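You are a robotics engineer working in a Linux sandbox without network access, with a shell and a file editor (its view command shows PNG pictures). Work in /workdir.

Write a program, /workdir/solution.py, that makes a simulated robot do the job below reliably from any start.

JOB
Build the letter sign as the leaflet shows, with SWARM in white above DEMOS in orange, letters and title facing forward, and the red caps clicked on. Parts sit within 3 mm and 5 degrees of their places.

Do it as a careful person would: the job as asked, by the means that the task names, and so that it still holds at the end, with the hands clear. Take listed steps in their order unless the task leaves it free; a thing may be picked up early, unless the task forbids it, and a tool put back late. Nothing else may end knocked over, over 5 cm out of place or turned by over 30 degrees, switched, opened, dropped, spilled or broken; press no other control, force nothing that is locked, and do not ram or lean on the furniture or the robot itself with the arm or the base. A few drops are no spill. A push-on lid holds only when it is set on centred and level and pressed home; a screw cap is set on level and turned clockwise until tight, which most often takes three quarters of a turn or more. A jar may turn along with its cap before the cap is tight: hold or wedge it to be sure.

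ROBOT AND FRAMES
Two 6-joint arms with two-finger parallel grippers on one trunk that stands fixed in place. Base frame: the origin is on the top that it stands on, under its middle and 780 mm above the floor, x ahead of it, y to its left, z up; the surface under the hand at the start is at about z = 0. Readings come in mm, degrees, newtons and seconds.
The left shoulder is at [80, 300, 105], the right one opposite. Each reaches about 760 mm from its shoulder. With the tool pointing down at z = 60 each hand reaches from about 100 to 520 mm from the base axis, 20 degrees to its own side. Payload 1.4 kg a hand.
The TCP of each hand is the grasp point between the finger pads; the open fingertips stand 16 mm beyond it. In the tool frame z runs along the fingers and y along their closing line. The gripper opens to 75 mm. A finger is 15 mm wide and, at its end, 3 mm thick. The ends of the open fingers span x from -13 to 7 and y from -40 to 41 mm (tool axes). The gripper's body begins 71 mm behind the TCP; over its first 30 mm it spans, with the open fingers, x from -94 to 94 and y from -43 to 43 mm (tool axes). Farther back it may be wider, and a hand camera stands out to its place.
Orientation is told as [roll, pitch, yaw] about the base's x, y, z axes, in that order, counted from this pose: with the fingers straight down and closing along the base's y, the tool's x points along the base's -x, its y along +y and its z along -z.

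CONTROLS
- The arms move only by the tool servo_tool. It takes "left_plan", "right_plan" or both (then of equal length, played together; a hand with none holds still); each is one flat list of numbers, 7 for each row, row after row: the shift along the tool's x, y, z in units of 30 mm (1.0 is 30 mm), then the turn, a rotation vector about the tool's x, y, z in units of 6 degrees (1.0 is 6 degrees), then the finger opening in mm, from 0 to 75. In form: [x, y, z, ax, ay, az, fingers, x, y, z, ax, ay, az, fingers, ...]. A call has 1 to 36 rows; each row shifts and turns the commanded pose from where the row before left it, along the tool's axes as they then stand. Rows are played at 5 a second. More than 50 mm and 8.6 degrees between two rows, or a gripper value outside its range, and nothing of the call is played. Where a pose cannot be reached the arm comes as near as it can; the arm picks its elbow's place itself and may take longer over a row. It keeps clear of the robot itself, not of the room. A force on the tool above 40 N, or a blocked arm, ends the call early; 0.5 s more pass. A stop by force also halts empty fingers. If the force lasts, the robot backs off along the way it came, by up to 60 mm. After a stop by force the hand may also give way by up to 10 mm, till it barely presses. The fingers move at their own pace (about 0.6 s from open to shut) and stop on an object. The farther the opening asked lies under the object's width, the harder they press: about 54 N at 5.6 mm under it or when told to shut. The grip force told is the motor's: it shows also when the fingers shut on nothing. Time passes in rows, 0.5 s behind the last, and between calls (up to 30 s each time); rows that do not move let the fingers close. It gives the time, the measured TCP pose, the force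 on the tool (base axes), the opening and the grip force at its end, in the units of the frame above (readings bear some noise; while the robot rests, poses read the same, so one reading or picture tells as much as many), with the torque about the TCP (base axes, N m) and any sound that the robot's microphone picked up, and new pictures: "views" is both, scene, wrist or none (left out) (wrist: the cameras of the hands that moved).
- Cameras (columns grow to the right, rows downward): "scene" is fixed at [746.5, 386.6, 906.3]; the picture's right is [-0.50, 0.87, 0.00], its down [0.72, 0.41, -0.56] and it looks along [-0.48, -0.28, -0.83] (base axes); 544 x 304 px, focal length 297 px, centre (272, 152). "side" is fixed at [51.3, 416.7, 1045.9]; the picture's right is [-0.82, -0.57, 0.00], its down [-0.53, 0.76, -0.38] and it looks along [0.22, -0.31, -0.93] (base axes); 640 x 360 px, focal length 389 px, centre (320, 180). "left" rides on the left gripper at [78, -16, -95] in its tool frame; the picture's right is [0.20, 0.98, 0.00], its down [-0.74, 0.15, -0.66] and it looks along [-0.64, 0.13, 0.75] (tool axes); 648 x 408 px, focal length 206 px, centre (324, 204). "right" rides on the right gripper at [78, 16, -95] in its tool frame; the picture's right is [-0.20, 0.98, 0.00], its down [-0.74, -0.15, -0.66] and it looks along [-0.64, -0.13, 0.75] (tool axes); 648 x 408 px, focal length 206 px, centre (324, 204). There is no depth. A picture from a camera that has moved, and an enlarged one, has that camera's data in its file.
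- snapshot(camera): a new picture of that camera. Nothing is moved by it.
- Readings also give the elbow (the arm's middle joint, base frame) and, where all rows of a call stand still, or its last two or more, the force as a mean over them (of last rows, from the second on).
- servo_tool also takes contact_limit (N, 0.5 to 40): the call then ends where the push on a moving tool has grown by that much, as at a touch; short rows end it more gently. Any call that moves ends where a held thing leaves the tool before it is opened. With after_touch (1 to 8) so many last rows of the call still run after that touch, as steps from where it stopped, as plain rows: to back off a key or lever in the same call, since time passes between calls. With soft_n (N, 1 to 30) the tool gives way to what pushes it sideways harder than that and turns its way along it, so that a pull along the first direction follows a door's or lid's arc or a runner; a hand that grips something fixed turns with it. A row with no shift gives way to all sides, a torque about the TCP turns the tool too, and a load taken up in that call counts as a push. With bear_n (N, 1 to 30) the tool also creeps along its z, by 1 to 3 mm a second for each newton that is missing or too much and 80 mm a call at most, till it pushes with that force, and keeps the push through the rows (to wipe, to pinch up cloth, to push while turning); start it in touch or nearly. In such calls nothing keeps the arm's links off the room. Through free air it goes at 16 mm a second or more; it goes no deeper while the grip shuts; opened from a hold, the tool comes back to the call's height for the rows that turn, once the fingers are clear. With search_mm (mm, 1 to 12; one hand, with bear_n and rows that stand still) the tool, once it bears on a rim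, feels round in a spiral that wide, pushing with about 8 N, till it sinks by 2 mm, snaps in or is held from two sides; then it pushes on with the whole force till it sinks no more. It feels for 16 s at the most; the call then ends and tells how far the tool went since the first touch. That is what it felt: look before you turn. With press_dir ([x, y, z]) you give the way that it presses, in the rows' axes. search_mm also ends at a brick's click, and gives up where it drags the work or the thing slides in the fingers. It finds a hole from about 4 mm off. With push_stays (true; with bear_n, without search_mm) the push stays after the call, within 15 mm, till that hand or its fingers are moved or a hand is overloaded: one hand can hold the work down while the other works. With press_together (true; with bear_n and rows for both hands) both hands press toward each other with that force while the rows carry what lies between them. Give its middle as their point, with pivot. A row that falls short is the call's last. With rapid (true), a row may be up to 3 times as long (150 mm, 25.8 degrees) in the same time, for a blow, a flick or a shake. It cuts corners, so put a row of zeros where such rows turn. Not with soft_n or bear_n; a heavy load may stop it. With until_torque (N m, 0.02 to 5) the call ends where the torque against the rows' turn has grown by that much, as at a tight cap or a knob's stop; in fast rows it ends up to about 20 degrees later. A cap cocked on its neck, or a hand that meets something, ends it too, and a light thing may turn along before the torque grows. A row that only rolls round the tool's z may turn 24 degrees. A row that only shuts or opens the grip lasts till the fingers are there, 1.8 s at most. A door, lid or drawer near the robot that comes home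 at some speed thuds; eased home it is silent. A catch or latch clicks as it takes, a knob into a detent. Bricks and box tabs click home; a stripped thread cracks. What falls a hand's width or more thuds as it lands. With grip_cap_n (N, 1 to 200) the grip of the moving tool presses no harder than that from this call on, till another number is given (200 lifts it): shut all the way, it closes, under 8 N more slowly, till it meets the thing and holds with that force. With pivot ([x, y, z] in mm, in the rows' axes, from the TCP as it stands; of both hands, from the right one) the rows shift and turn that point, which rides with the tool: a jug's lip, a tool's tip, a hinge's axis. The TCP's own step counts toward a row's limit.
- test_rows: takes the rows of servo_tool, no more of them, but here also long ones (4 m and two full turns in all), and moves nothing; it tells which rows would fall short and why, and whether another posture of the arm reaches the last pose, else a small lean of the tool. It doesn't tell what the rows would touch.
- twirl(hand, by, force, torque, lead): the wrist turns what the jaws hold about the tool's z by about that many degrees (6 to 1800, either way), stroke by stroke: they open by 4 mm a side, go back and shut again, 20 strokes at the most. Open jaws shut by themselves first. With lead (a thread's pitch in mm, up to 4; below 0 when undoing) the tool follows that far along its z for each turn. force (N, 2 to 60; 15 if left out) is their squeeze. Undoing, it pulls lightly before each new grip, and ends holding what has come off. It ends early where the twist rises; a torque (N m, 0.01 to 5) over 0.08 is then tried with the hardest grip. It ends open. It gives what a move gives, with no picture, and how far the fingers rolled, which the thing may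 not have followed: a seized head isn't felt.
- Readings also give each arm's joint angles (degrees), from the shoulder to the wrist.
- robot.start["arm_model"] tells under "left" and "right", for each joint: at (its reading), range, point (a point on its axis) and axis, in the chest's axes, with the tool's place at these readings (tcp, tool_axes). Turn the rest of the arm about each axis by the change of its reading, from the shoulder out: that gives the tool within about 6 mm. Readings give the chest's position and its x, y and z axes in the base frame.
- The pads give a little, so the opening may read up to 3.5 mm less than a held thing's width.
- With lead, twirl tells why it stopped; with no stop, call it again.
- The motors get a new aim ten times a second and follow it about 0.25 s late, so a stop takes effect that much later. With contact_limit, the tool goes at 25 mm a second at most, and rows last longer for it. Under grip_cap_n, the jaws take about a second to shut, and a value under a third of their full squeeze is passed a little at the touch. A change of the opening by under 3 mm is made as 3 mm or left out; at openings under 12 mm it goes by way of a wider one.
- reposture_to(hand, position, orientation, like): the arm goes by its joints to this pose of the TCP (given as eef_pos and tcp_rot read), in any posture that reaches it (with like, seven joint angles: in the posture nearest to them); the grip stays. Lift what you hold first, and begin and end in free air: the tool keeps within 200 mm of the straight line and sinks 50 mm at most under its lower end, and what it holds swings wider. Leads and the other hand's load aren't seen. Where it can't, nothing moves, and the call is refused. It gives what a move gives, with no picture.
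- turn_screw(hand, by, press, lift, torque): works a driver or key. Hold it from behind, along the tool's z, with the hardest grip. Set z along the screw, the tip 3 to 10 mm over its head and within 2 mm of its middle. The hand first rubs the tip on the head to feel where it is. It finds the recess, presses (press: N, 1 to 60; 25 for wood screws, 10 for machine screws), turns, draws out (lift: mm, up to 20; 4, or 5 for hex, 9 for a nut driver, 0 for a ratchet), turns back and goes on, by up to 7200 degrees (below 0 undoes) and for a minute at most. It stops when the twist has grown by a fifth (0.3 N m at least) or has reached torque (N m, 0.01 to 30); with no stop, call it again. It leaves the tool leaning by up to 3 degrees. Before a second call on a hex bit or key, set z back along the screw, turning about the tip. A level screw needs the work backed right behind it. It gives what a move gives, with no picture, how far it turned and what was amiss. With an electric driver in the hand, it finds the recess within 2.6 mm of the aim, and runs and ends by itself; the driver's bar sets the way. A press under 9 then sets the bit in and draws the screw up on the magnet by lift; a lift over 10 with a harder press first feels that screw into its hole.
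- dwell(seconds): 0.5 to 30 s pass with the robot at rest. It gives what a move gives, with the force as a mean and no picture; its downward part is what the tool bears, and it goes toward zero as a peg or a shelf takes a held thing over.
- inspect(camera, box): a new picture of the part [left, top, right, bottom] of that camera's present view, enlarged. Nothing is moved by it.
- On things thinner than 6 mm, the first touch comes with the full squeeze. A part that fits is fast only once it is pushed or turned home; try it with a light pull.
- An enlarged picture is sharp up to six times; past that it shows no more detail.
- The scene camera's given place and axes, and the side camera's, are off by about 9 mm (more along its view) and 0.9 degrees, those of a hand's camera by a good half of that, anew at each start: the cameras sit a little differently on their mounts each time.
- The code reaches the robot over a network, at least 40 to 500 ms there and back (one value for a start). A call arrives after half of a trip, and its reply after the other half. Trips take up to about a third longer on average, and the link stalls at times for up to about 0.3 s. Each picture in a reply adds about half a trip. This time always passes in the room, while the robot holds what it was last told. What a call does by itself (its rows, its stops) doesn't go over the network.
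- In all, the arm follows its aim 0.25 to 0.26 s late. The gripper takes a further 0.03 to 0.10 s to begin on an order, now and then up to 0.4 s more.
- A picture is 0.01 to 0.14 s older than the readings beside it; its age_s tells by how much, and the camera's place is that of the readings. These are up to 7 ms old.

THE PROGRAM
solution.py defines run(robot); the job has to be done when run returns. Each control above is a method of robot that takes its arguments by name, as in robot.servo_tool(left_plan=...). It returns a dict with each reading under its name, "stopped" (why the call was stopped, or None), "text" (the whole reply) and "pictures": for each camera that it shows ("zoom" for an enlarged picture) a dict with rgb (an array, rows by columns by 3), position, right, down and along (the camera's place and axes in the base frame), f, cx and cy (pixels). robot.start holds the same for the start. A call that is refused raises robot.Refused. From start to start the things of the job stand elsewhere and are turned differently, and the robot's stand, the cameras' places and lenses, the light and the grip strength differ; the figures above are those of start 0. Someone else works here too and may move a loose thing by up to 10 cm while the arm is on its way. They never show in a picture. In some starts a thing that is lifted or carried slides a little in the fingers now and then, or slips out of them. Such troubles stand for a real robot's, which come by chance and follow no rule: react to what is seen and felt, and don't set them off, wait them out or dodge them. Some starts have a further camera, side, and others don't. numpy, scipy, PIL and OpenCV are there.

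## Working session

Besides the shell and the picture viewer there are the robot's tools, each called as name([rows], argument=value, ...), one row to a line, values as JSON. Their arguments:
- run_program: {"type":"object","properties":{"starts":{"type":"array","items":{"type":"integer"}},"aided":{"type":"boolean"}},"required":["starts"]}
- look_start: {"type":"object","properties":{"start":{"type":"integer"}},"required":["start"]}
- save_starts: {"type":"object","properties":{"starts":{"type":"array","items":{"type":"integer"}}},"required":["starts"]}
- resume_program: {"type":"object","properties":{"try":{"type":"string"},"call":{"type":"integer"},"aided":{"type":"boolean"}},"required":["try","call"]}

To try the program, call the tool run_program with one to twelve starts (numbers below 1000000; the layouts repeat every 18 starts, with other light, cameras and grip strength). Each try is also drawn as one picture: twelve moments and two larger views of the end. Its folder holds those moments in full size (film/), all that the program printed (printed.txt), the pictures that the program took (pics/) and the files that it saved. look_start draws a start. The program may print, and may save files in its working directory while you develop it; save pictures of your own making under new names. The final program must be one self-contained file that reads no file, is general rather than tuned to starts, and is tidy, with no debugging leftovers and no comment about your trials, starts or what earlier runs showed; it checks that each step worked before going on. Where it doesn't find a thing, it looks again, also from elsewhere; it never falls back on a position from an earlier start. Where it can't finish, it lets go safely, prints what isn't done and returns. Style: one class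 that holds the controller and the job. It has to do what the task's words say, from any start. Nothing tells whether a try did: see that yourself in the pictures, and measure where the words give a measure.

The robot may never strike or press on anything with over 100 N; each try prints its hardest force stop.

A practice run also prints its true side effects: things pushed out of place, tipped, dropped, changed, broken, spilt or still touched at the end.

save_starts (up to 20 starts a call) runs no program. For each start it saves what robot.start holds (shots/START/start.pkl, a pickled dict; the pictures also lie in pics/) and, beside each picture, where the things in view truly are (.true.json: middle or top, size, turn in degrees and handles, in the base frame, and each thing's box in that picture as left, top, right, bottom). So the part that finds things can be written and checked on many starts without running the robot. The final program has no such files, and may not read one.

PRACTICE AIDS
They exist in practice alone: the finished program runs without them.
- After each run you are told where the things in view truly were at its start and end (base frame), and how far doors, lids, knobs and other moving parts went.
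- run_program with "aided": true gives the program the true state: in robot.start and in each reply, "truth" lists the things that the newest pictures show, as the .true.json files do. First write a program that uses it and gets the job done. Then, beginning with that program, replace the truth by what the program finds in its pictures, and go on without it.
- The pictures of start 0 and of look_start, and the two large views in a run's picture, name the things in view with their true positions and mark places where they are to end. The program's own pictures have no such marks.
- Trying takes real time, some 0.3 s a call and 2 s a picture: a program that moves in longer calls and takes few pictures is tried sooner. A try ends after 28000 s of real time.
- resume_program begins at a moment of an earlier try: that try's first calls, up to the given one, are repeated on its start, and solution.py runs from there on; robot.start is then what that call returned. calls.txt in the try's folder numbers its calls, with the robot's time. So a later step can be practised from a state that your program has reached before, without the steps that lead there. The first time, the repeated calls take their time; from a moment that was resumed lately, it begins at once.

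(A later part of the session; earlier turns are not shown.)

```bash
cd /workdir; cat src/p1_geometry.py src/p2_shapes.py
```

```text
"""Builds the letter sign with two arms, guided by the cameras on their hands.

The hands first survey the table. The parts are recognised by their outlines, and the same pictures
calibrate the arms. Then the parts are moved in the leaflet's order. Each is measured before the grip,
in the hand and over its seat, and checked once it is let go.

Lengths are in mm, joint angles in degrees, poses are 4 x 4 matrices, and a twist is a small shift and
a small turn (radians) along a frame's own axes. A part's frame has its origin in the middle of its
underside, x in the reading direction, y to the back and z up.
"""
import itertools
from types import SimpleNamespace

import cv2
import numpy as np
from scipy.linalg import block_diag
from scipy.spatial import cKDTree
from scipy.spatial.transform import Rotation

# Records are equal only to themselves, so they can be looked up in lists.
Record = type("Record", (SimpleNamespace,), {"__eq__": object.__eq__, "__ne__": object.__ne__, "__hash__": object.__hash__})
SIDES = ("left", "right")
BOARD_TOP = 6.0
DEGREE = np.pi / 180
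UP = np.array([0, 0, 1.0])


# ---------------------------------------------------------------- poses

def shift(x=0.0, y=0.0, z=0.0):
    pose = np.eye(4)
    pose[:3, 3] = x, y, z
    return pose


def turn(axis, degrees):
    """A turn about x (0), y (1) or z (2); an array of angles gives an array of poses."""
    angle = np.radians(degrees)
    pose = np.zeros(np.shape(angle) + (4, 4))
    a, b = (axis + 1) % 3, (axis + 2) % 3
    pose[..., axis, axis] = pose[..., 3, 3] = 1
    pose[..., a, a] = pose[..., b, b] = np.cos(angle)
    pose[..., b, a] = np.sin(angle)
    pose[..., a, b] = -pose[..., b, a]
    return pose


def inverse(pose):
    back = np.array(pose)
    back[..., :3, :3] = np.swapaxes(pose[..., :3, :3], -1, -2)
    back[..., :3, 3:] = -back[..., :3, :3] @ pose[..., :3, 3:]
    return back


def carry(pose, points):
    """Points of a frame as seen from outside it."""
    return np.asarray(points, float) @ np.swapaxes(pose[..., :3, :3], -1, -2) + (
        pose[:3, 3] if pose.ndim == 2 else pose[..., None, :3, 3])


def from_twist(twist):
    pose = shift(*twist[:3])
    pose[:3, :3] = cv2.Rodrigues(np.array(twist[3:], float))[0]
    return pose


def to_twist(pose):
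    return np.r_[pose[:3, 3], Rotation.from_matrix(pose[:3, :3]).as_rotvec()]


def adjoint(pose):
    """Turns a twist of the frame at this pose into a twist of the outer frame."""
    x, y, z = pose[:3, 3]
    out = np.zeros((6, 6))
    out[:3, :3] = out[3:, 3:] = pose[:3, :3]
    out[:3, 3:] = np.array([[0, -z, y], [z, 0, -x], [-y, x, 0]]) @ pose[:3, :3]
    return out


def spread(pose, across, height, tilt, yaw):
    """The covariance of a frame's twist, from doubts told along the room's axes (mm and degrees)."""
    into = np.kron(np.eye(2), pose[:3, :3].T)
    return into @ doubts([across, across, height], [tilt, tilt, yaw]) @ into.T


def between(start, end, count):
    """Poses on the straight way to end, without start."""
    twist = to_twist(inverse(start) @ end)
    return np.array([start @ from_twist(twist * (i + 1) / count) for i in range(count)])


def doubts(mm, degrees):
    """The covariance of a frame's twist, from doubts told along its own axes."""
    return np.diag(np.r_[np.broadcast_to(mm, 3), np.broadcast_to(degrees, 3) * DEGREE] ** 2)


def lattice(*axes):
    return np.stack(np.meshgrid(*axes, indexing="ij"), -1).reshape(-1, len(axes))


def unit(vectors):
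    return vectors / (np.linalg.norm(vectors, axis=-1, keepdims=True) + 1e-9)


def ramp(value, low, high):
    return np.clip((value - low) / (high - low), 0, 1)


def box_gaps(points, half):
    """The distance of points from a box round the origin; negative inside it."""
    gaps = abs(points) - half
    return np.linalg.norm(gaps.clip(0), axis=-1) + gaps.max(-1).clip(None, 0)


def yaw_of(pose):
    return np.degrees(np.arctan2(pose[1, 0], pose[0, 0]))


def tilt_of(pose):
    return np.degrees(np.arccos(np.clip(pose[..., 2, 2], -1, 1)))


# ---------------------------------------------------------------- the arms

DOWN = np.diag([-1.0, 1, -1, 1])
SHOULDER = {"left": np.array([60.0, 300, 105]), "right": np.array([60.0, -300, 105])}
JOINT_SIGN = {"left": np.array([-1, 1, 1, 1, 1, 1]), "right": np.array([1, 1, 1, 1, -1, -1])}
JOINT_AXES = (2, 1, 1, 1, 0, 2)
LINKS = (shift(20), shift(z=264), shift(245, 0, 60), shift(z=-74), shift(), shift(-44, 0, -166.3) @ DOWN)
LOWEST = np.array([-148.0, -88, -88, -178, -88, -118])
HIGHEST = np.array([148.0, 118, 85, -2, 88, 118])
# The play of each joint's gear, to either side (degrees), and its stiffness (N mm a degree).
PLAY = np.array([0.16, 0.04, 0.015, 0.09, 0.085, 0.03])
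STIFFNESS = np.array([80, 80, 80, 10, 10, 10]) * 1000 * DEGREE
# The hand as the controller's guard takes it: balls (x, y, z, radius) in the tool's frame.
HAND_BALLS = np.array([(x, sign * y, z, radius) for sign in (1, -1)
                       for x, y, z, radius in ((1, 40, 4, 7), (-14, 28, -56, 38), (77, 11, -106, 19), (-64, 33, -63, 32))])


def joint_frames(side, joints):
    """The frames of the six joints and of the tool."""
    joints = np.asarray(joints, float)
    frame, frames = shift(*SHOULDER[side]), []
    for i, (axis, link) in enumerate(zip(JOINT_AXES, LINKS)):
        frames.append(frame @ turn(axis, joints[..., i]))
        frame = frames[-1] @ link
    return frames + [frame]


def forward(side, joints):
    return joint_frames(side, joints)[-1]


def backward(side, tool):
    """The elbow-up joint angles for tool poses; NaN where they are out of reach."""
    wrist = tool[..., :3, 3] + tool[..., :3, :3] @ [-44, 0, -166.3] - SHOULDER[side]
    swing = np.degrees(np.arctan2(wrist[..., 1], wrist[..., 0]))
    hand = turn(2, -swing) @ tool @ DOWN
    pitch = np.arctan2(hand[..., 0, 2], hand[..., 2, 2])
    out = np.hypot(wrist[..., 0], wrist[..., 1]) - 20 + 74 * np.sin(pitch)
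    up = wrist[..., 2] + 74 * np.cos(pitch)
    upper, fore = 264, np.hypot(245, 60)
    cosine = (out ** 2 + up ** 2 - upper ** 2 - fore ** 2) / (2 * upper * fore)
    bend = np.arccos(np.where(abs(cosine) < 1, cosine, np.nan))
    lift = np.arctan2(out, up) - np.arctan2(fore * np.sin(bend), upper + fore * np.cos(bend))
    elbow = bend - np.arctan2(245, 60)
    roll = -np.arcsin(np.clip(hand[..., 1, 2], -1, 1))
    twirl = np.arctan2(hand[..., 1, 0], hand[..., 1, 1])
    return np.degrees(np.stack([swing * DEGREE, lift, elbow, pitch - lift - elbow, roll, twirl], -1))


def joint_room(joints):
    """Degrees left to the nearest limit; a nearly stretched elbow counts as one."""
    room = np.minimum(joints - LOWEST, HIGHEST - joints).min(-1)
    return np.nan_to_num(np.minimum(room, joints[..., 2] + 62), nan=-90)


def body_gap(joints):
    """How far the hand is from the room that the controller keeps free round the arms' feet and this arm's own links."""
    frames = joint_frames("left", joints)
    balls = carry(frames[-1], HAND_BALLS[:, :3])
    feet = abs(balls - [55, 300, 0])
    feet[..., 1] = np.minimum(feet[..., 1], 570 - feet[..., 1])
    gaps = (box_gaps(feet, [24, 89, 51]) - 17,
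            box_gaps(carry(inverse(frames[0]), balls) - [14, 0, -105], [19, 0, 111]) - 33,
            box_gaps(carry(inverse(frames[1]), balls) - [1, 0, 132], [11, 15, 132]) - 27)
    return np.nan_to_num((np.min(gaps, 0) - HAND_BALLS[:, 3]).min(-1))


def tool_jacobian(side, joints):
    """The tool's twist for one radian of each joint."""
    frames = joint_frames(side, joints)
    back = inverse(frames[-1])
    return np.stack([adjoint(back @ frame)[:, 3 + axis] for frame, axis in zip(frames, JOINT_AXES)], 1)


def dead_band(joints):
    """How far friction and play keep each moving joint behind its command."""
    return PLAY + [0.24, 0.55 + 0.0095 * max(joints[1], 0), 0.45, 0.45, 0.45, 0.3]


def parked(side):
    return np.array([8.0 if side == "left" else -8.0, -22, 5, -22, 0, 0])


def row_share(start, end, mm, degrees):
    """How many rows of this size the way between two poses takes."""
    twist = to_twist(inverse(start) @ end)
    return max(np.linalg.norm(twist[:3]) / mm, np.linalg.norm(twist[3:]) / DEGREE / degrees)


def read_tool(reply, side):
    pose = shift(*reply[side + "_eef_pos"])
    pose[:3, :3] = Rotation.from_euler("xyz", reply[side + "_tcp_rot"], degrees=True).as_matrix()
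    return pose @ DOWN


def read_joints(reply, side):
    """The joint angles, taken from the tool's pose, whose reading is the finer one."""
    told = np.array(reply[side + "_joint angles"])[[0, 1, 3, 4, 5, 6]] - [0, 0, 90, 90, 90, 0]
    told = told * JOINT_SIGN[side]
    solved = backward(side, read_tool(reply, side))
    return solved if np.abs(told - solved).max() < 0.5 else told


# ---------------------------------------------------------------- the hands

# A finger's cross-sections: z, x from, x to and thickness. y counts outward from the pad.
FINGER = np.array([(16.2, -6.5, 5.2, 2.7), (-12.3, -30, 6.2, 6.8), (-38, -51, 6.4, 17.2), (-52, -94, 6.4, 24.7),
                   (-66, -94, 6.4, 24.7)])
WIDE_OPEN = 75


def hand_skin():
    """Points on a shut hand, and the way that each goes for a millimetre of opening."""
    finger = []
    for z in (16.2, *range(11, -67, -7)):
        far, near, thick = (np.interp(-z, -FINGER[:, 0], column) for column in FINGER.T[1:])
        finger += [(x, thick, z) for x in np.linspace(far, near, int((near - far) / 8) + 2)] + [(far, 0, z), (near, 0, z)]
    body = [lattice(np.linspace(-94, 12, 14), np.linspace(-43, 43, 11), [-60]),
            lattice(np.linspace(-94, 12, 6), [-43, 0, 43], [-78, -95]),
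            lattice(np.linspace(22, 93, 8), np.linspace(-29, 29, 7), [-82]), lattice([40, 66, 93], [-29, 0, 29], [-110]),
            lattice([-84, -44, -4], [-40, 0, 40], [-150, -200])]
    points = np.vstack([finger, np.array(finger) * [1, -1, 1], *body])
    moves = np.zeros_like(points)
    moves[:2 * len(finger), 1] = np.repeat([0.5, -0.5], len(finger))
    return points, moves


SKIN, SKIN_MOVES = hand_skin()
FAR = 30.0


def skin_at(opening):
    return SKIN + SKIN_MOVES * np.asarray(opening)[..., None, None]


def clearances(clouds, boxes):
    """The distance, up to FAR, of each cloud of points from each box, given as (pose, half its size)."""
    points = clouds.reshape(-1, 3).astype("f4")
    x, y, z = points.T.copy()
    least = np.full((len(boxes), len(clouds)), FAR)
    for row, (pose, half) in zip(least, boxes):
        middle, reach = pose[:3, 3].tolist(), (abs(pose[:3, :3]) @ half + FAR).tolist()
        near = np.flatnonzero((z < middle[2] + reach[2]) & (abs(x - middle[0]) < reach[0]) & (abs(y - middle[1]) < reach[1]))
        gaps = abs((points[near] - middle) @ pose[:3, :3]).T - np.reshape(half, (3, 1))
        np.minimum.at(row, near // clouds.shape[1], np.linalg.norm(gaps.clip(0), axis=0) + gaps.max(0).clip(None, 0))
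    return least.T

# ---------------------------------------------------------------- the parts

GRAIN = 0.4
SKIM = cv2.getStructuringElement(cv2.MORPH_ELLIPSE, (5, 5))
CHANCE = np.random.default_rng(0)
ON_EDGE = turn(0, 90)[:3, :3]


def rectangle(width, depth, x=0.0, y=0.0):
    return np.array([[-width, -depth], [width, -depth], [width, depth], [-width, depth]]) / 2 + [x, y]


def circle(diameter, x=0.0, y=0.0):
    angle = np.arange(24) * np.pi / 12
    return np.c_[np.cos(angle), np.sin(angle)] * diameter / 2 + [x, y]


def mirrored(half):
    return half + [(-x, y) for x, y in half[::-1] if x]


def prism_edges(outline, low, high, outward):
    """Points on a prism's edges: place, direction, and the normals of the two faces that meet there."""
    sides = np.c_[np.roll(outline, -1, 0) - outline, np.zeros(len(outline))]
    along, up = unit(sides), np.array([0, 0, 1.0])
    normals = np.cross(along, up) * outward * np.sign(np.cross(np.c_[outline, sides[:, 2]], sides)[:, 2].sum())
    rims, corners = [], []
    for i, corner in enumerate(outline):
        length = np.linalg.norm(sides[i])
        count = max(1, round(length / (2 + length / 60)))
        for part, level in itertools.product((np.arange(count) + 0.5) / count, (low, high)):
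            rims.append([np.r_[corner, level] + part * sides[i], along[i], normals[i], up])
        count = max(1, round((high - low) / 2))
        for part in (np.arange(count) + 0.5) / count:
            corners.append([np.r_[corner, low + part * (high - low)], up, normals[i], normals[i - 1]])
    return np.array(rims), np.array(corners)


def solid(filled, cut=(), axes=np.eye(3)):
    """A shape from prisms (outline, low, high) along the last of the axes: its edges and its bulk."""
    prisms = [(np.array(outline, float), low, high, i < len(filled))
              for i, (outline, low, high) in enumerate([*filled, *cut])]
    ends = np.vstack([np.c_[outline, np.full(len(outline), level)] for outline, *levels, _ in prisms for level in levels])
    box = np.array([ends.min(0), ends.max(0)])
    size = np.ceil((box[1] - box[0] + 4) / GRAIN).astype(int)[1::-1]
    floor, roof = np.full(size, 1e3, "f4"), np.full(size, -1e3, "f4")
    for outline, low, high, fills in prisms:
        corners = np.round(((outline - box[0, :2] + 2) / GRAIN - 0.5) * 16).astype("i4")
        area = cv2.fillPoly(np.zeros(size, "u1"), [corners], 1, shift=4) > 0
        if fills:
            floor[area], roof[area] = np.minimum(floor[area], low), np.maximum(roof[area], high)
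        else:
            from_above, from_below = area & (high >= roof), area & (low <= floor)
            roof[from_above], floor[from_below] = low, high
    shape = Record(axes=axes, box=box, floor=cv2.dilate(floor, SKIM) + 0.3, roof=cv2.erode(roof, SKIM) - 0.3)
    rims, corners = map(np.concatenate, zip(*[prism_edges(*prism[:3], 1 if prism[3] else -1) for prism in prisms]))
    (above, above_out), (below, below_out) = [
        [inside(shape, rims[:, 0] + [0, 0, up] + out * rims[:, 2]) for out in (-1.2, 1.2)] for up in (1, -1)]
    roofed, floored = above & above_out, below & below_out
    rims[roofed | (above & ~below), 3] *= -1
    edges = np.concatenate([rims, corners])
    keep = ~inside(shape, edges[:, 0]) & ~np.r_[roofed & floored, np.zeros(len(corners), bool)]
    shape.hollow = np.r_[roofed | floored, np.zeros(len(corners), bool)][keep]
    shape.points, shape.tangents, *shape.normals = np.swapaxes(edges[keep] @ axes.T, 0, 1)
    shape.round = (shape.normals[0] * shape.normals[1]).sum(1) > 0.85
    bulk = lattice(*[np.linspace(low + 2, high - 2, round((high - low) / 5) + 1) for low, high in box.T])
    deep = np.all([inside(shape, bulk + off) for off in lattice([-1, 1], [-1, 1], [0])], 0)
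    shape.core = CHANCE.permutation(bulk[deep]) @ axes.T
    shape.middle = axes @ box.mean(0)
    shape.size = abs(axes @ (box[1] - box[0]))
    shape.radius = np.linalg.norm(shape.size) / 2
    spans = [np.array([[*outline.min(0), low], [*outline.max(0), high]]) for outline, low, high, fills in prisms if fills]
    shape.boxes = [(shift(*axes @ span.mean(0)), abs(axes @ (span[1] - span[0])) / 2) for span in spans]
    shape.corners = shape.middle + lattice(*[[-0.5, 0.5]] * 3) * shape.size
    shape.outlooks = np.full((9 ** 3, 40), -1)
    return shape


def inside(shape, points):
    """Whether points, told along the prisms' axes, lie in the shape's bulk."""
    cell = ((points[..., :2] - shape.box[0, :2] + 2) / GRAIN).astype(int)
    at = cell[..., 1].clip(0, shape.floor.shape[0] - 1), cell[..., 0].clip(0, shape.floor.shape[1] - 1)
    return (points[..., 2] > shape.floor[at]) & (points[..., 2] < shape.roof[at])


def hides(shape, points, eye):
    """Whether the shape stands between the eye and each point (both in the shape's frame)."""
    points = points @ shape.axes
    rays = eye @ shape.axes - points + 1e-9
    walls = (shape.box[:, None] - points) / rays
    enter, leave = walls.min(0).max(1).clip(0), walls.max(0).min(1).clip(None, 1)
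    hidden = leave > enter
    if not hidden.any():
        return hidden
    steps = enter[hidden, None] + (leave - enter)[hidden, None] * np.linspace(0.08, 1, 20) ** 1.6
    hidden[hidden] = inside(shape, points[hidden, None] + steps[..., None] * rays[hidden, None]).any(1)
    return hidden


def edges_toward(shape, eye):
    """The numbers of the edge points that show from a place in the shape's frame."""
    rays = unit(eye - shape.points)
    first, second = ((rays * normals).sum(1) for normals in shape.normals)
    lit = np.where(shape.hollow, np.minimum(first, second), np.maximum(first, second)) > 0.03
    chosen = np.flatnonzero(np.where(shape.round, first * second < 0, lit))
    return chosen[~hides(shape, shape.points[chosen], eye)]


GLYPHS = {
    "S": [[(-17.4, 24.3), (-6.1, 25.1), (-4.9, 21.9), (-1.3, 20.5), (4.2, 20.9), (6, 24), (3.6, 26.9), (-8, 30.7),
           (-13.3, 33.6), (-16.3, 40.1), (-15.1, 45.7), (-9.8, 50.6), (-0.6, 52.2), (9, 50.9), (14.6, 46.3),
           (16.4, 40.6), (5.7, 39.9), (4.6, 42.8), (1.1, 44.3), (-4, 43.9), (-5.6, 41.6), (-4.1, 39.2), (8.3, 35),
           (15.4, 30), (17.6, 23.4), (15.6, 17.7), (9.2, 13.1), (0, 11.8), (-8.6, 12.8), (-15, 17.3)]],
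    "W": [mirrored([(0, 36), (5.4, 12), (16.5, 12), (24.9, 52), (14.1, 52), (10.5, 30), (5.3, 52)])],
    "A": [mirrored([(6.7, 19), (9.1, 12), (20.9, 12), (6.7, 51.8)]), mirrored([(4.3, 28), (0, 42)])],
    "R": [[(-18.6, 52), (2, 52), (7.9, 51.6), (13, 49.2), (16.1, 45.1), (16.8, 40.3), (15.6, 36), (12.3, 32.2),
           (8.4, 30.5), (18.7, 12), (5, 12), (-4.1, 28.4), (-6.7, 28.4), (-6.7, 12), (-18.6, 12)],
          [(-6.7, 44.4), (0.6, 44.4), (3.5, 43.4), (5, 40.6), (4, 37.4), (0.6, 35.7), (-6.7, 35.7)]],
    "M": [mirrored([(0, 29.4), (5.3, 51.9), (20.7, 51.9), (20.7, 12), (10.7, 12), (10.7, 40.2), (4.2, 12)])],
    "D": [[(-18, 52), (-0.6, 52), (4.4, 51.5), (9.9, 49.4), (14.4, 45.3), (17.4, 39.3), (18.2, 32), (17.4, 24.8),
           (14.5, 19), (9.8, 14.9), (4.6, 12.6), (-1, 12), (-18, 12)],
          [(-6.3, 43.3), (-2.1, 43.3), (1.6, 42.3), (4.6, 39.2), (6.2, 32.2), (4.8, 25.6), (1.8, 22), (-2.1, 20.9),
           (-6.3, 20.9)]],
    "E": [[(-16.4, 52), (15.7, 52), (15.7, 43.7), (-4.7, 43.7), (-4.7, 36.7), (13.7, 36.7), (13.7, 28.3),
           (-4.7, 28.3), (-4.7, 20.9), (16.4, 20.9), (16.4, 12), (-16.4, 12)]],
    "O": [mirrored([(0, 52.3), (6.8, 51.7), (12.2, 49.5), (16.6, 45.4), (19.4, 39.2), (20.1, 32.3), (19.4, 25.4),
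                    (16.7, 19.2), (12.4, 15.1), (7, 12.6), (0, 11.9)]),
          mirrored([(0, 43.5), (3.6, 42.4), (6.8, 39), (8.2, 32.4), (6.9, 25.8), (3.8, 22), (0, 20.9)])],
}
PITCH, PIN_X = 58.0, 161.0
UPRIGHT = np.eye(4)[None]
HALF_TURNS = turn(2, [0, 180])
FLIPS = np.array([np.eye(4), turn(2, 180), turn(0, 180), turn(1, 180)])
FINGER_GAP, RELEASE_GAP = 5, 3


def grasps_of(shape, grips):
    """The tool's poses on a part, leaning all ways about the closing line. A grip: the axis that the fingers
    close along, the width there, the middle of the place to hold, how far the tips reach past it, its cost."""
    poses, facts = [], []
    for (axis, width, middle, reach, cost), flip in itertools.product(grips, (0, 180)):
        leans = turn(1, np.arange(-180, 180, 6)) @ shift(z=reach - FINGER[0, 0])
        poses += list(shift(*middle) @ turn(2, flip + 90 * (1 - axis)) @ DOWN @ leans)
        facts += [(width, cost)] * len(leans)
    poses, (widths, costs) = np.reshape(poses, (-1, 4, 4)), np.reshape(facts, (-1, 2)).T
    free = clearances(carry(poses, skin_at(widths + 2 * FINGER_GAP)), shape.boxes).min(1) > 3 if grips else []
    return Record(poses=poses[free], widths=widths[free], costs=costs[free])


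def touches():
    """The tool's poses with the shut fingertips at the origin, leaning all ways."""
    poses = np.array([turn(2, side) @ turn(1, lean) @ turn(2, roll) @ DOWN @ shift(z=-FINGER[0, 0])
                      for side in range(0, 360, 30) for lean in range(10, 61, 10) for roll in range(0, 360, 20)])
    return Record(poses=poses, widths=np.full(len(poses), -2 * FINGER_GAP), costs=np.zeros(len(poses)))


def kind(name, colour, shape, rests=UPRIGHT, alike=UPRIGHT, twins=UPRIGHT, grips=(), face=2, weight=0.1):
    """A kind of part. rests: how it can lie, the common ways first; alike: turns that leave it the same;
    twins: moves about its middle that leave it much alike; face: the axis along which one tells them apart."""
    settled = [np.eye(4)]
    for rest in rests[1:]:
        x, y, _ = carry(rest, shape.middle)
        settled.append(shift(-x, -y, -carry(rest, shape.points)[:, 2].min()) @ rest)
    return Record(name=name, colour=colour, shape=shape, rests=settled, alike=alike, face=face, weight=weight,
                  twins=shift(*shape.middle) @ twins @ shift(*-shape.middle), grasps=grasps_of(shape, grips))


def letter(glyph, colour):
    outer, *holes = GLYPHS[glyph]
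    shape = solid([(rectangle(50, 10.5, 0, 6.75), -12, 12), (outer, -10.9, 10.9)],
                  [(hole, -12, 12) for hole in holes], ON_EDGE)
    return kind(f"{colour} {glyph}", colour, shape, [np.eye(4), *turn(0, [-88.6, 88.6]), *turn(1, [98, -98])],
                HALF_TURNS if glyph in "AMOW" else UPRIGHT, FLIPS, face=1, weight=0.25,
                grips=[(1, 21.8, (0, 0, 42), 14, 0), (1, 21.8, (0, 0, 42), 8, 0.3), (1, 21.8, (0, 0, 46), 8, 0.7),
                       (0, 50, (0, 0, 8), 0.5, 1.8)])


BOARD = kind("board", "wood", solid([(rectangle(808, 277), 0, BOARD_TOP)]), alike=HALF_TURNS)
BASE = kind("base", "grey", solid(
    [(rectangle(360, 125), 0.5, 16)] + [(circle(8, x, -18), 16, 43) for x in (-PIN_X, PIN_X)],
    [(rectangle(25.2, 25.2, x, 38), 6, 16) for x in (-PIN_X, PIN_X)] + [(rectangle(59.2, 15.2, 0, -50.2), 6, 16)]),
    twins=HALF_TURNS)
RAIL = kind("rail", "blue", solid(
    [(rectangle(350, 38), 0.55, 15.75)],
    [(rectangle(51.2, 25.2, i * PITCH), 8, 16) for i in range(-2, 3)] + [(circle(9.2, x), 0, 16) for x in (-PIN_X, PIN_X)]),
    alike=HALF_TURNS, twins=np.array([shift(i * PITCH) for i in (0, -1, 1)]), weight=1.2,
    grips=[(1, 38, (x, 0, 10), 5.5, abs(x) / 25) for x in (0, -20, 20, -45, 45)] + [(1, 38, (0, 0, 10), 3, 0.5)])
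TITLE = kind("title", "grey", solid([(rectangle(58, 14), 1, 28), (rectangle(54, 0.4, 0, -7), 13, 26)]),
             [np.eye(4), *turn(0, [-90, 90]), turn(1, 90)], twins=FLIPS, face=1,
             grips=[(1, 14, (0, 0, 21), 7, 0), (0, 58, (0, 0, 18), 2, 1), (0, 58, (0, 0, 11), 1, 1.5), (0, 58, (0, 0, 21), -1.5, 2)])
RISER = kind("riser", "grey", solid([(rectangle(24, 24), 1.5, 70), (circle(8), 70, 97)]),
             turn(0, [0, 90]), turn(2, np.arange(0, 360, 90)), weight=0.4, grips=[(0, 24, (0, 0, 53), 5, 0)])
CAP = kind("cap", "red", solid([(circle(18), 0, 18.7)], [(circle(8.5), 0, 13)]),
           turn(0, [0, 90, 180]), turn(2, np.arange(0, 360, 15)), turn(0, [0, 180, 90, -90]),
           grips=[(0, 18, (0, 0, 10), 4.5, 0), (0, 18, (0, 0, 10), 2.5, 0.5)])
TITLE_PRINT = lattice([0.0], np.arange(17, 23), np.arange(-24, 25))[:, [2, 0, 1]].reshape(6, -1, 3) - [0, 7, 0]
TOUCHES = touches()
UPPER_WORD = [letter(glyph, "white") for glyph in "SWARM"]
LOWER_WORD = [letter(glyph, "orange") for glyph in "DEMOS"]
LETTERS = UPPER_WORD + LOWER_WORD
KIT = [BASE, TITLE, RISER, RISER, RAIL, RAIL, *[CAP] * 4, *LETTERS]


def sign_seats():
    """The places of the parts in the leaflet's order, each on the part of another seat. depth: how far the part
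    goes in; releases: (height, forward tilt, cost) at which it may be let go where the hand lacks room."""
    seats = []

    def add(name, kind, on, place, depth, releases=(), pins=()):
        seats.append(Record(name=name, kind=kind, on=on, pose=shift(*place), depth=depth,
                            releases=[(0, 0, 0), *releases], pins=pins, part=None))
        return seats[-1]

    ends = (("left", -PIN_X), ("right", PIN_X))
    base = add("base", BASE, None, (0, 0, 0), 0)
    add("title", TITLE, base, (0, -50.2, 6), 10)
    risers = [add(f"{end} riser", RISER, base, (x, 38, 6), 10) for end, x in ends]
    upper = add("upper rail", RAIL, base, (0, 38, 76), 28, pins=risers)
    lower = add("lower rail", RAIL, base, (0, -18, 16), 28, [(17, 4, 1), (21, 5, 1.5)])
    for riser, (end, x) in zip(risers, ends):
        add(f"lower {end} cap", CAP, base, (x, -18, 32), 12)
        add(f"upper {end} cap", CAP, riser, (0, 0, 86), 12)
    for word, rail in ((UPPER_WORD, upper), (LOWER_WORD, lower)):
        for i, kind in enumerate(word):
            add(kind.name, kind, rail, ((i - 2) * PITCH, 0, 8), 8, [(2, 3, 0.7)])
    return seats
```

```bash
cd /workdir; cat src/p3_vision.py src/p4_search.py
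```

```text
# ---------------------------------------------------------------- pictures

# The edges of a finger that its hand's camera always sees, and those that it sees from the pad's side.
FINGER_BACK = [[(5.1, 2.6, 15.6), (6.2, 6.75, -12.5), (6.35, 20.85, -47.3)],
               [(5.1, 2.6, 15.6), (4.4, 0, 15.9)]]
FINGER_FAR = [[(4.4, 0, 15.9), (-6.3, 0.1, 16), (-17.8, 0, 2.1), (-29.9, 0.65, -12), (-51.2, 2, -38)]]
HAND_BEGINS = 0.417


def camera_pose(picture):
    left, _, right = np.linalg.svd(np.c_[picture["right"], picture["down"], picture["along"]])
    pose = shift(*picture["position"])
    pose[:3, :3] = left @ right
    return pose


def open_view(picture, **facts):
    """A picture with its lens. Its pose in the room, its mount on the tool and its mask are set later."""
    return Record(image=cv2.GaussianBlur(picture["rgb"].astype("f4"), (0, 0), 0.7), focus=picture["f"],
                  centre=np.array([picture["cx"], picture["cy"]]) - 0.5, maps=None, **facts)


def pixels(view, points):
    """Where points of the camera's frame show in the picture."""
    return points[..., :2] / np.maximum(points[..., 2:], 1e-3) * view.focus + view.centre


def sample(image, spots):
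    count = spots.size // 2
    rows = np.resize(spots.astype("f4", copy=False), (count // 512 + 1, 512, 2))
    found = cv2.remap(image, rows, None, cv2.INTER_LINEAR, borderMode=cv2.BORDER_REPLICATE)
    return found.reshape(-1, *image.shape[2:])[:count].reshape(spots.shape[:-1] + image.shape[2:])


def mask_hand(view):
    """Marks the pixels that the two fingers (1 and 2) and the rest of the hand (4) cover."""
    view.mask = np.zeros(view.image.shape[:2], "u1")
    for bit, sign in ((1, 1), (2, -1)):
        layer = np.zeros_like(view.mask)
        for piece in zip(FINGER, FINGER[1:]):
            corners = [(x, sign * (view.opening / 2 + y), z) for z, far, near, thick in piece
                       for x in (far - 0.7, near + 0.7) for y in (-0.5, thick + 1)]
            outline = pixels(view, carry(inverse(view.mount), corners))
            cv2.fillConvexPoly(layer, cv2.convexHull(outline.round().astype("i4")), bit)
        view.mask |= cv2.dilate(layer, None)
    view.mask[max(0, int(view.centre[1] + HAND_BEGINS * view.focus)):] = 4
    view.mask[:3] = view.mask[-3:] = view.mask[:, :3] = view.mask[:, -3:] = 4


def in_sight(view, points, others=()):
    """Whether points of the room show in a view, past the hand and past others, given as (shape, pose)."""
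    local = carry(inverse(view.pose), points)
    spot = pixels(view, local).round().clip(0, np.array(view.mask.shape[::-1]) - 1).astype(int)
    cover = view.mask[spot[:, 1], spot[:, 0]]
    across = carry(view.mount, local)[:, 1]
    shown = (local[:, 2] > 15) & (cover < 4)
    for bit, sign in ((1, 1), (2, -1)):
        before_pad = np.maximum(sign * across - 1.5, sign * view.mount[1, 3] + 1) < view.opening / 2
        shown &= before_pad | (cover & bit == 0)
    if others and shown.any():
        eye, middle = view.pose[:3, 3], points[shown].mean(0)
        toward = np.array([pose[:3, :3] @ shape.middle + pose[:3, 3] for shape, pose in others]) - eye
        ray = middle - eye
        apart = np.linalg.norm(toward - (toward @ ray / (ray @ ray)).clip(0, 1)[:, None] * ray, axis=1)
        apart -= np.linalg.norm(points[shown] - middle, axis=1).max()
        for (shape, pose), distance in zip(others, apart):
            if distance < shape.radius:
                back = inverse(pose)
                shown[shown] = ~hides(shape, carry(back, points[shown]), carry(back, eye))
    return shown


def trace(view, points, tangents, reach):
    """Seeks edges across a model's edges (camera frame). Gives the normals, and the three best finds
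    of each point: their distances along its normal from the picture's corner, and their strengths."""
    spots = pixels(view, points)
    along = unit(pixels(view, points + tangents / 2) - spots)
    normals = along[:, ::-1] * [-1, 1]
    steps = np.arange(-reach - 2, reach + 3)
    strips = sample(view.image, spots[None, :, None] + normals[:, None] * steps[:, None]
                    + np.multiply.outer([-1.5, 0, 1.5], along)[:, :, None])
    profile = strips.mean(0)
    slope = np.linalg.norm(profile[:, 2:] - profile[:, :-2], axis=2) / 2
    sideways = np.linalg.norm(strips[0] - strips[2], axis=2)[:, 2:-2] / 3
    level = (profile[:, 4:] + profile[:, :-4]).max(2) / 2 + 25
    before, here, after = slope[:, :-2], slope[:, 1:-1], slope[:, 2:]
    strength = np.where((here >= before) & (here > after), (here - 1.5 * sideways).clip(0) / level, 0)
    offset = steps[2:-2] + (before - after) / np.minimum(before - 2 * here + after, -1e-6) / 2
    best = np.argsort(-strength, 1)[:, :3]
    found = (spots * normals).sum(1)[:, None] + np.take_along_axis(offset, best, 1)
    return normals, found, np.take_along_axis(strength, best, 1)


def misfit(view, pose, points, normals, found):
    """How far the finds lie from a frame's points (pixels), and how its twist moves these."""
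    local = carry(inverse(view.pose) @ pose, points)
    slope = np.c_[normals, -(local[:, :2] * normals).sum(1) / local[:, 2]] * view.focus / local[:, 2:]
    slope = slope @ view.pose[:3, :3].T @ pose[:3, :3]
    return found - (pixels(view, local) * normals).sum(1)[:, None], np.c_[slope, np.cross(points, slope)]


def fit(sights, pose, doubt):
    """Fits a frame's pose to edges. sights: (view, points, tangents); doubt: the covariance of its twist.
    Gives the pose, what the pictures tell of the twist (information, pull) and how well they bear it out."""
    prior, twist, width = np.linalg.inv(doubt), np.zeros(6), None
    root = np.linalg.cholesky(doubt)
    while True:
        traces = []
        for view, points, tangents in sights:
            local = inverse(view.pose) @ pose @ from_twist(twist)
            scale = view.focus / carry(local, points)[:, 2]
            if width is None:
                ahead = unit(np.cross(tangents, carry(inverse(local), np.zeros(3)) - points))
                wobble = np.linalg.norm(np.c_[ahead, np.cross(points, ahead)] @ root, axis=1)
                reach = 2.5 * np.percentile(wobble * scale, 80)
            else:
                reach = 2 * width * np.median(scale)
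            finds = trace(view, carry(local, points), tangents @ local[:3, :3].T, int(min(reach, 45)) + 2)
            traces.append((view, points, scale, *finds))
        scale, strength = (np.concatenate([entry[i] for entry in traces]) for i in (2, 5))
        clear = strength ** 2 / (strength ** 2 + 0.03 ** 2)
        trust = clear * np.sqrt(strength.clip(0, 0.3) / 0.3 + 0.05)
        first = width is None
        width = np.median(wobble) * 0.6 if first else width / 2.5
        blur = np.hypot(0.55, scale * max(width, 0.25))[:, None]
        for step in range(2):
            now = pose @ from_twist(twist)
            gaps, slopes = map(np.concatenate, zip(*[misfit(view, now, points, normals, found)
                                                     for view, points, _, normals, found, _ in traces]))
            if first and step == 0 and np.median(blur) > 1.2:
                draws = np.vstack([np.zeros(6), CHANCE.normal(size=(300, 6))]) @ root.T
                few = slice(None, None, len(gaps) // 150 + 1)
                left = (gaps[few] - (draws @ slopes[few].T)[..., None]) / blur[few]
                twist = draws[(trust[few] / (1 + left ** 2)).max(2).sum(1).argmax()]
                gaps = gaps - (slopes @ twist)[:, None]
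            near = np.exp(-0.5 * (gaps / blur) ** 2)
            pick = np.arange(len(gaps)), (trust * near).argmax(1)
            weight = (trust * near)[pick] / blur[:, 0] ** 2 * scale.clip(0, 1) / 2
            information = slopes.T @ (slopes * weight[:, None])
            pull = slopes.T @ (weight * gaps[pick]) + information @ twist
            twist = np.linalg.solve(information + prior, pull)
        if width <= 0.25 and not first:
            ends = np.cumsum([len(points) for _, points, _ in sights])[:-1]
            return Record(pose=pose @ from_twist(twist), twist=twist, information=information, pull=pull,
                          support=np.split((clear * near)[pick], ends))


def sight(view, shape, pose, others=(), most=400):
    """The edge points of a part that a view shows, or None if they are too few."""
    middle = carry(inverse(view.pose) @ pose, shape.middle)
    borders = np.array([-view.centre, view.image.shape[1::-1] - view.centre]) / view.focus
    if ((middle[:2] - borders * middle[2]) * [[-1], [1]] / np.hypot(1, borders)).max() > shape.radius:
        return None
    chosen = edges_toward(shape, carry(inverse(pose), view.pose[:3, 3]))
    chosen = chosen[in_sight(view, carry(pose, shape.points[chosen]), others)]
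    if len(chosen) < 12:
        return None
    chosen = chosen[np.linspace(0, len(chosen) - 1, min(most, len(chosen))).astype(int)]
    return view, shape.points[chosen], shape.tangents[chosen]


def find_mount(views):
    """The camera's true pose on the tool, from the outlines of the open fingers in its views."""
    told = views[0].mount
    blend = Record(**vars(views[0]))
    blend.image = sum(np.sqrt(view.image * 255) for view in views) / len(views)
    points, tangents = [], []
    for sign, line in itertools.product((1, -1), FINGER_BACK + FINGER_FAR):
        line = (np.array(line) + [0, blend.opening / 2, 0]) * [1, sign, 1]
        for start, end in zip(line, line[1:]):
            count = int(np.linalg.norm(end - start) / 1.2) + 1
            points += [start + (end - start) * (i + 0.5) / count for i in range(count)]
            tangents += [unit(end - start)] * count
    points, tangents = carry(inverse(told), points), np.array(tangents) @ told[:3, :3]
    keep = points[:, 1] < HAND_BEGINS * points[:, 2]
    points, tangents = points[keep], tangents[keep]
    normals = unit(pixels(blend, points + tangents) - pixels(blend, points))[:, ::-1] * [-1, 1]
    shifts = lattice(np.arange(-12, 13), np.arange(-12, 13), np.arange(-24, 25, 2))
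    spots = pixels(blend, points[::2] + shifts[:, None])
    grey = blend.image.sum(2)
    step = abs(sample(grey, spots + normals[::2]) - sample(grey, spots - normals[::2]))
    best = shift(*shifts[step.clip(0, 60).mean(1).argmax()])
    blend.pose = np.eye(4)
    for size in (2, 1):
        best = fit([(blend, points, tangents)], best, doubts(size, 0.6)).pose
    return told @ inverse(best)


# ---------------------------------------------------------------- colours and searching

def likeness(rgb, colour):
    """How well picture values suit a colour, from 0 to 1."""
    red, green, blue = np.moveaxis(np.log(rgb + 10), -1, 0)
    warm, rosy = red - blue, red - green
    vivid = ramp(rosy - 0.22 * warm, 0.08, 0.2) * ramp(warm, 0.2, 0.5)
    if colour == "blue":
        return ramp(warm, -0.2, -0.45)
    if colour == "red":
        return vivid * ramp(rosy - 0.66 * warm, -0.08, 0.08)
    if colour == "orange":
        return vivid * ramp(rosy - 0.7 * warm, 0.1, -0.1)
    if colour == "wood":
        return ramp(warm, 0.08, 0.2) * ramp(red, np.log(70), np.log(130)) * (1 - vivid)
    plain = (1 - vivid) * ramp(warm, -0.7, -0.4)
    if colour == "white":
        return plain * ramp(blue, np.log(70), np.log(170))
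    return plain * ramp(warm, 0.3, 0.12) * (1 - 0.25 * ramp(blue, np.log(170), np.log(240)))


def white_balance(views):
    """The gains that make the table's cloth grey."""
    values = np.log(np.concatenate([view.image[view.mask == 0][::20] for view in views]) + 10)
    tints = values - values[:, 1:2]
    dull = (values[:, 1] > np.log(50)) & (abs(tints).max(1) < 0.3)
    warm = tints[dull, 0] - tints[dull, 2]
    return np.exp(-np.median(tints[dull][warm < np.percentile(warm, 70)], 0)).astype("f4")


def ground_grid(step):
    return lattice(np.arange(100, 520, step), np.arange(-500, 700, step), [0.0]).reshape(len(range(100, 520, step)), -1, 3)


def ground_map(view, points, colour):
    """A view's colour on a level grid, and how much it counts there."""
    local = carry(inverse(view.pose), points)
    spots = pixels(view, local)
    weight = (sample(view.mask, spots) == 0) * ramp(local[..., 2], 20, 40)
    distance = np.linalg.norm(local, axis=-1)
    weight *= ramp((view.pose[2, 3] - points[..., 2]) / distance, 0.3, 0.8) * (250 / distance).clip(0, 1)
    return likeness(sample(view.image, spots), colour), weight.astype("f4")


def mean_map(views, points, colour):
    values, weights = np.swapaxes([ground_map(view, points, colour) for view in views], 0, 1)
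    return (values * weights).sum(0) / (weights.sum(0) + 0.05)


COLOURS = ("blue", "red", "orange", "white", "grey", "wood")
TILE = 30.0
TILE_PLACES = lattice(*[np.arange(-12.5, 15, 5)] * 2, [0.0])


def evidence(view):
    """Half-size maps for and against an edge in each of eight directions, and for and against each colour."""
    if view.maps is None:
        across, down = (cv2.Sobel(view.image, -1, *order, scale=1 / 8) for order in ((1, 0), (0, 1)))
        level = cv2.blur(view.image.max(2), (5, 5)) + 25
        double = (across ** 2 - down ** 2).sum(2), 2 * (across * down).sum(2)
        power = np.hypot(*double) + 1e-6
        strength = power / (power + (0.04 * level) ** 2)
        edges = np.array([cv2.dilate(strength * ramp((double[0] * np.cos(angle) + double[1] * np.sin(angle)) / power,
                                                     0.55, 0.9), np.ones((5, 5))) for angle in np.arange(8, dtype="f4") * np.pi / 4])
        edges = np.array([cv2.blur(edge, (3, 3))[::2, ::2] for edge in edges])
        colours = np.array([likeness(view.image[::2, ::2], colour) for colour in COLOURS])
        maps = np.concatenate([edges - 0.4 * edges.mean(0) - 0.25, colours - 0.5]) * (view.mask[::2, ::2] == 0)
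        view.maps = (maps * 100).astype("i1")
    return view.maps


def outlooks(shape, eyes):
    """For each eye, a fixed number of the shape's edge points that show from about its direction."""
    cells = (unit(eyes - shape.middle) * 4).round()
    keys = ((cells + 4) @ [81, 9, 1]).astype(int)
    for i in np.flatnonzero(shape.outlooks[keys, 0] < 0):
        if shape.outlooks[keys[i], 0] < 0:
            chosen = edges_toward(shape, shape.middle + unit(cells[i] + 0.1) * (250 + shape.radius))
            shape.outlooks[keys[i]] = CHANCE.choice(chosen, 40, replace=len(chosen) < 40)
    return shape.outlooks[keys]


def votes(view, kind, poses):
    """What a view says for each of these poses, shifted to each place of a tile."""
    shape, maps = kind.shape, evidence(view)
    local = inverse(view.pose) @ poses
    chosen = outlooks(shape, inverse(local)[:, :3, 3])
    points = carry(local, shape.points[chosen])
    along = pixels(view, carry(local, shape.points[chosen] + shape.tangents[chosen])) - pixels(view, points)
    layers = np.round(np.arctan2(along[..., 0], -along[..., 1]) * 8 / np.pi).astype("i4") % 8
    core = carry(local, shape.core[:12])
    layers = np.c_[layers, np.full(core.shape[:2], 8 + COLOURS.index(kind.colour), "i4")]
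    points, places = np.concatenate([points, core], 1).astype("f4"), (TILE_PLACES @ view.pose[:3, :3]).astype("f4")
    x, y, z = (points[:, None, :, i] + places[:, i, None] for i in range(3))
    scale = np.float32(view.focus / 2) / np.maximum(z, 1)
    column = (x * scale + np.float32(view.centre[0] / 2 + 0.5)).clip(0, maps.shape[2] - 1).astype("i4")
    row = (y * scale + np.float32(view.centre[1] / 2 + 0.5)).clip(0, maps.shape[1] - 1).astype("i4")
    return maps.take((layers[:, None] * maps.shape[1] + row) * maps.shape[2] + column).mean(2, "f4") / 100


def best_views(views, points, count, others=()):
    """The views that show these points most fully and largest, each with its worth."""
    worth = [in_sight(view, points, others).mean() ** 2
             * min(2, view.focus / np.linalg.norm(points.mean(0) - view.pose[:3, 3])) for view in views]
    return [(views[i], worth[i]) for i in np.argsort(worth)[::-1][:count] if worth[i] > 0.3 * max(max(worth), 0.1)]


def legibility(view, pose, others):
    """How clearly a view shows print where a title at this pose has it: below 0 for a blank face, 0 if hidden."""
    points = carry(pose, TITLE_PRINT)
    shown = in_sight(view, points.reshape(-1, 3), others).reshape(points.shape[:2])[:, 1:-1]
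    if unit(points.mean((0, 1)) - view.pose[:3, 3]) @ pose[:3, 1] < 0.2 or shown.mean() < 0.3:
        return 0
    grey = np.log(sample(view.image, pixels(view, carry(inverse(view.pose), points))).sum(2) + 20)
    return (ramp(np.percentile(abs(grey[:, 2:] - grey[:, :-2])[shown], 65), 0.1, 0.25) - 0.4) * shown.mean()


def judge(views, kind, pose, doubt, others):
    """Fits a part to these views. The score, up to 1, tells how well edges and colour agree; the merit also
    grows with the length of the edges that agree, and falls with that of those that don't."""
    sights = [seen for seen in (sight(view, kind.shape, pose, others, 200) for view in views) if seen]
    if not sights:
        return Record(kind=kind, pose=pose, score=0, merit=-np.inf)
    found = fit(sights, pose, doubt)
    core, support = carry(found.pose, kind.shape.core[:30]), np.concatenate(found.support)
    colour = np.concatenate([likeness(sample(view.image, pixels(view, carry(inverse(view.pose), core))), kind.colour)
                             [in_sight(view, core, others)] for view in views] + [[0]])
    printed = sum(legibility(view, found.pose, others) for view in views) if kind is TITLE else 0
    return Record(kind=kind, pose=found.pose, score=support.mean() * (0.4 + 0.6 * ramp(colour.mean(), 0.1, 0.6)),
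                  merit=(support - 0.4).sum() + 200 * printed)


def vantages(side):
    """Postures to look from."""
    joints = CHANCE.uniform([-110, -40, -55, -80, -55, -110], [110, 50, 65, -8, 55, 110], (60000, 6))
    tools = forward(side, joints)
    x, z = tools[:, 0, 3], tools[:, 2, 3]
    return joints[(x > 130) & (x < 470) & (z > 80) & (z < 290) & (tools[:, 2, 2] < -0.6) & (body_gap(joints) > 12)][:7000]


def view_worth(lens, cameras, points, faces):
    """How well each camera pose shows each point and the face there, and from which of six sides."""
    local = carry(inverse(cameras).astype("f4"), points).astype("f4")
    covered = cv2.dilate(lens.mask, np.ones((45, 45))) > 0
    spots = pixels(lens, local).clip(0, np.array(covered.shape[::-1]) - 1).astype("i4")
    rays = (cameras[:, None, :3, 3] - points).astype("f4")
    distance = np.linalg.norm(rays, axis=2)
    worth = (lens.focus ** 2 / (local[..., 2].clip(1) * distance)).clip(0, 1) * ramp(local[..., 2], 60, 100)
    worth *= ~covered[spots[..., 1], spots[..., 0]] * ramp(rays[..., 2] / distance, 0.37, 0.6) * ramp(rays[..., 2] / distance, 1.05, 0.93)
    if faces is not None:
        worth *= ramp(abs((rays * faces).sum(2)) / distance, 0.2, 0.65)
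    return worth, np.round(np.arctan2(rays[..., 1], rays[..., 0]) * 3 / np.pi).astype("i1") % 6
```

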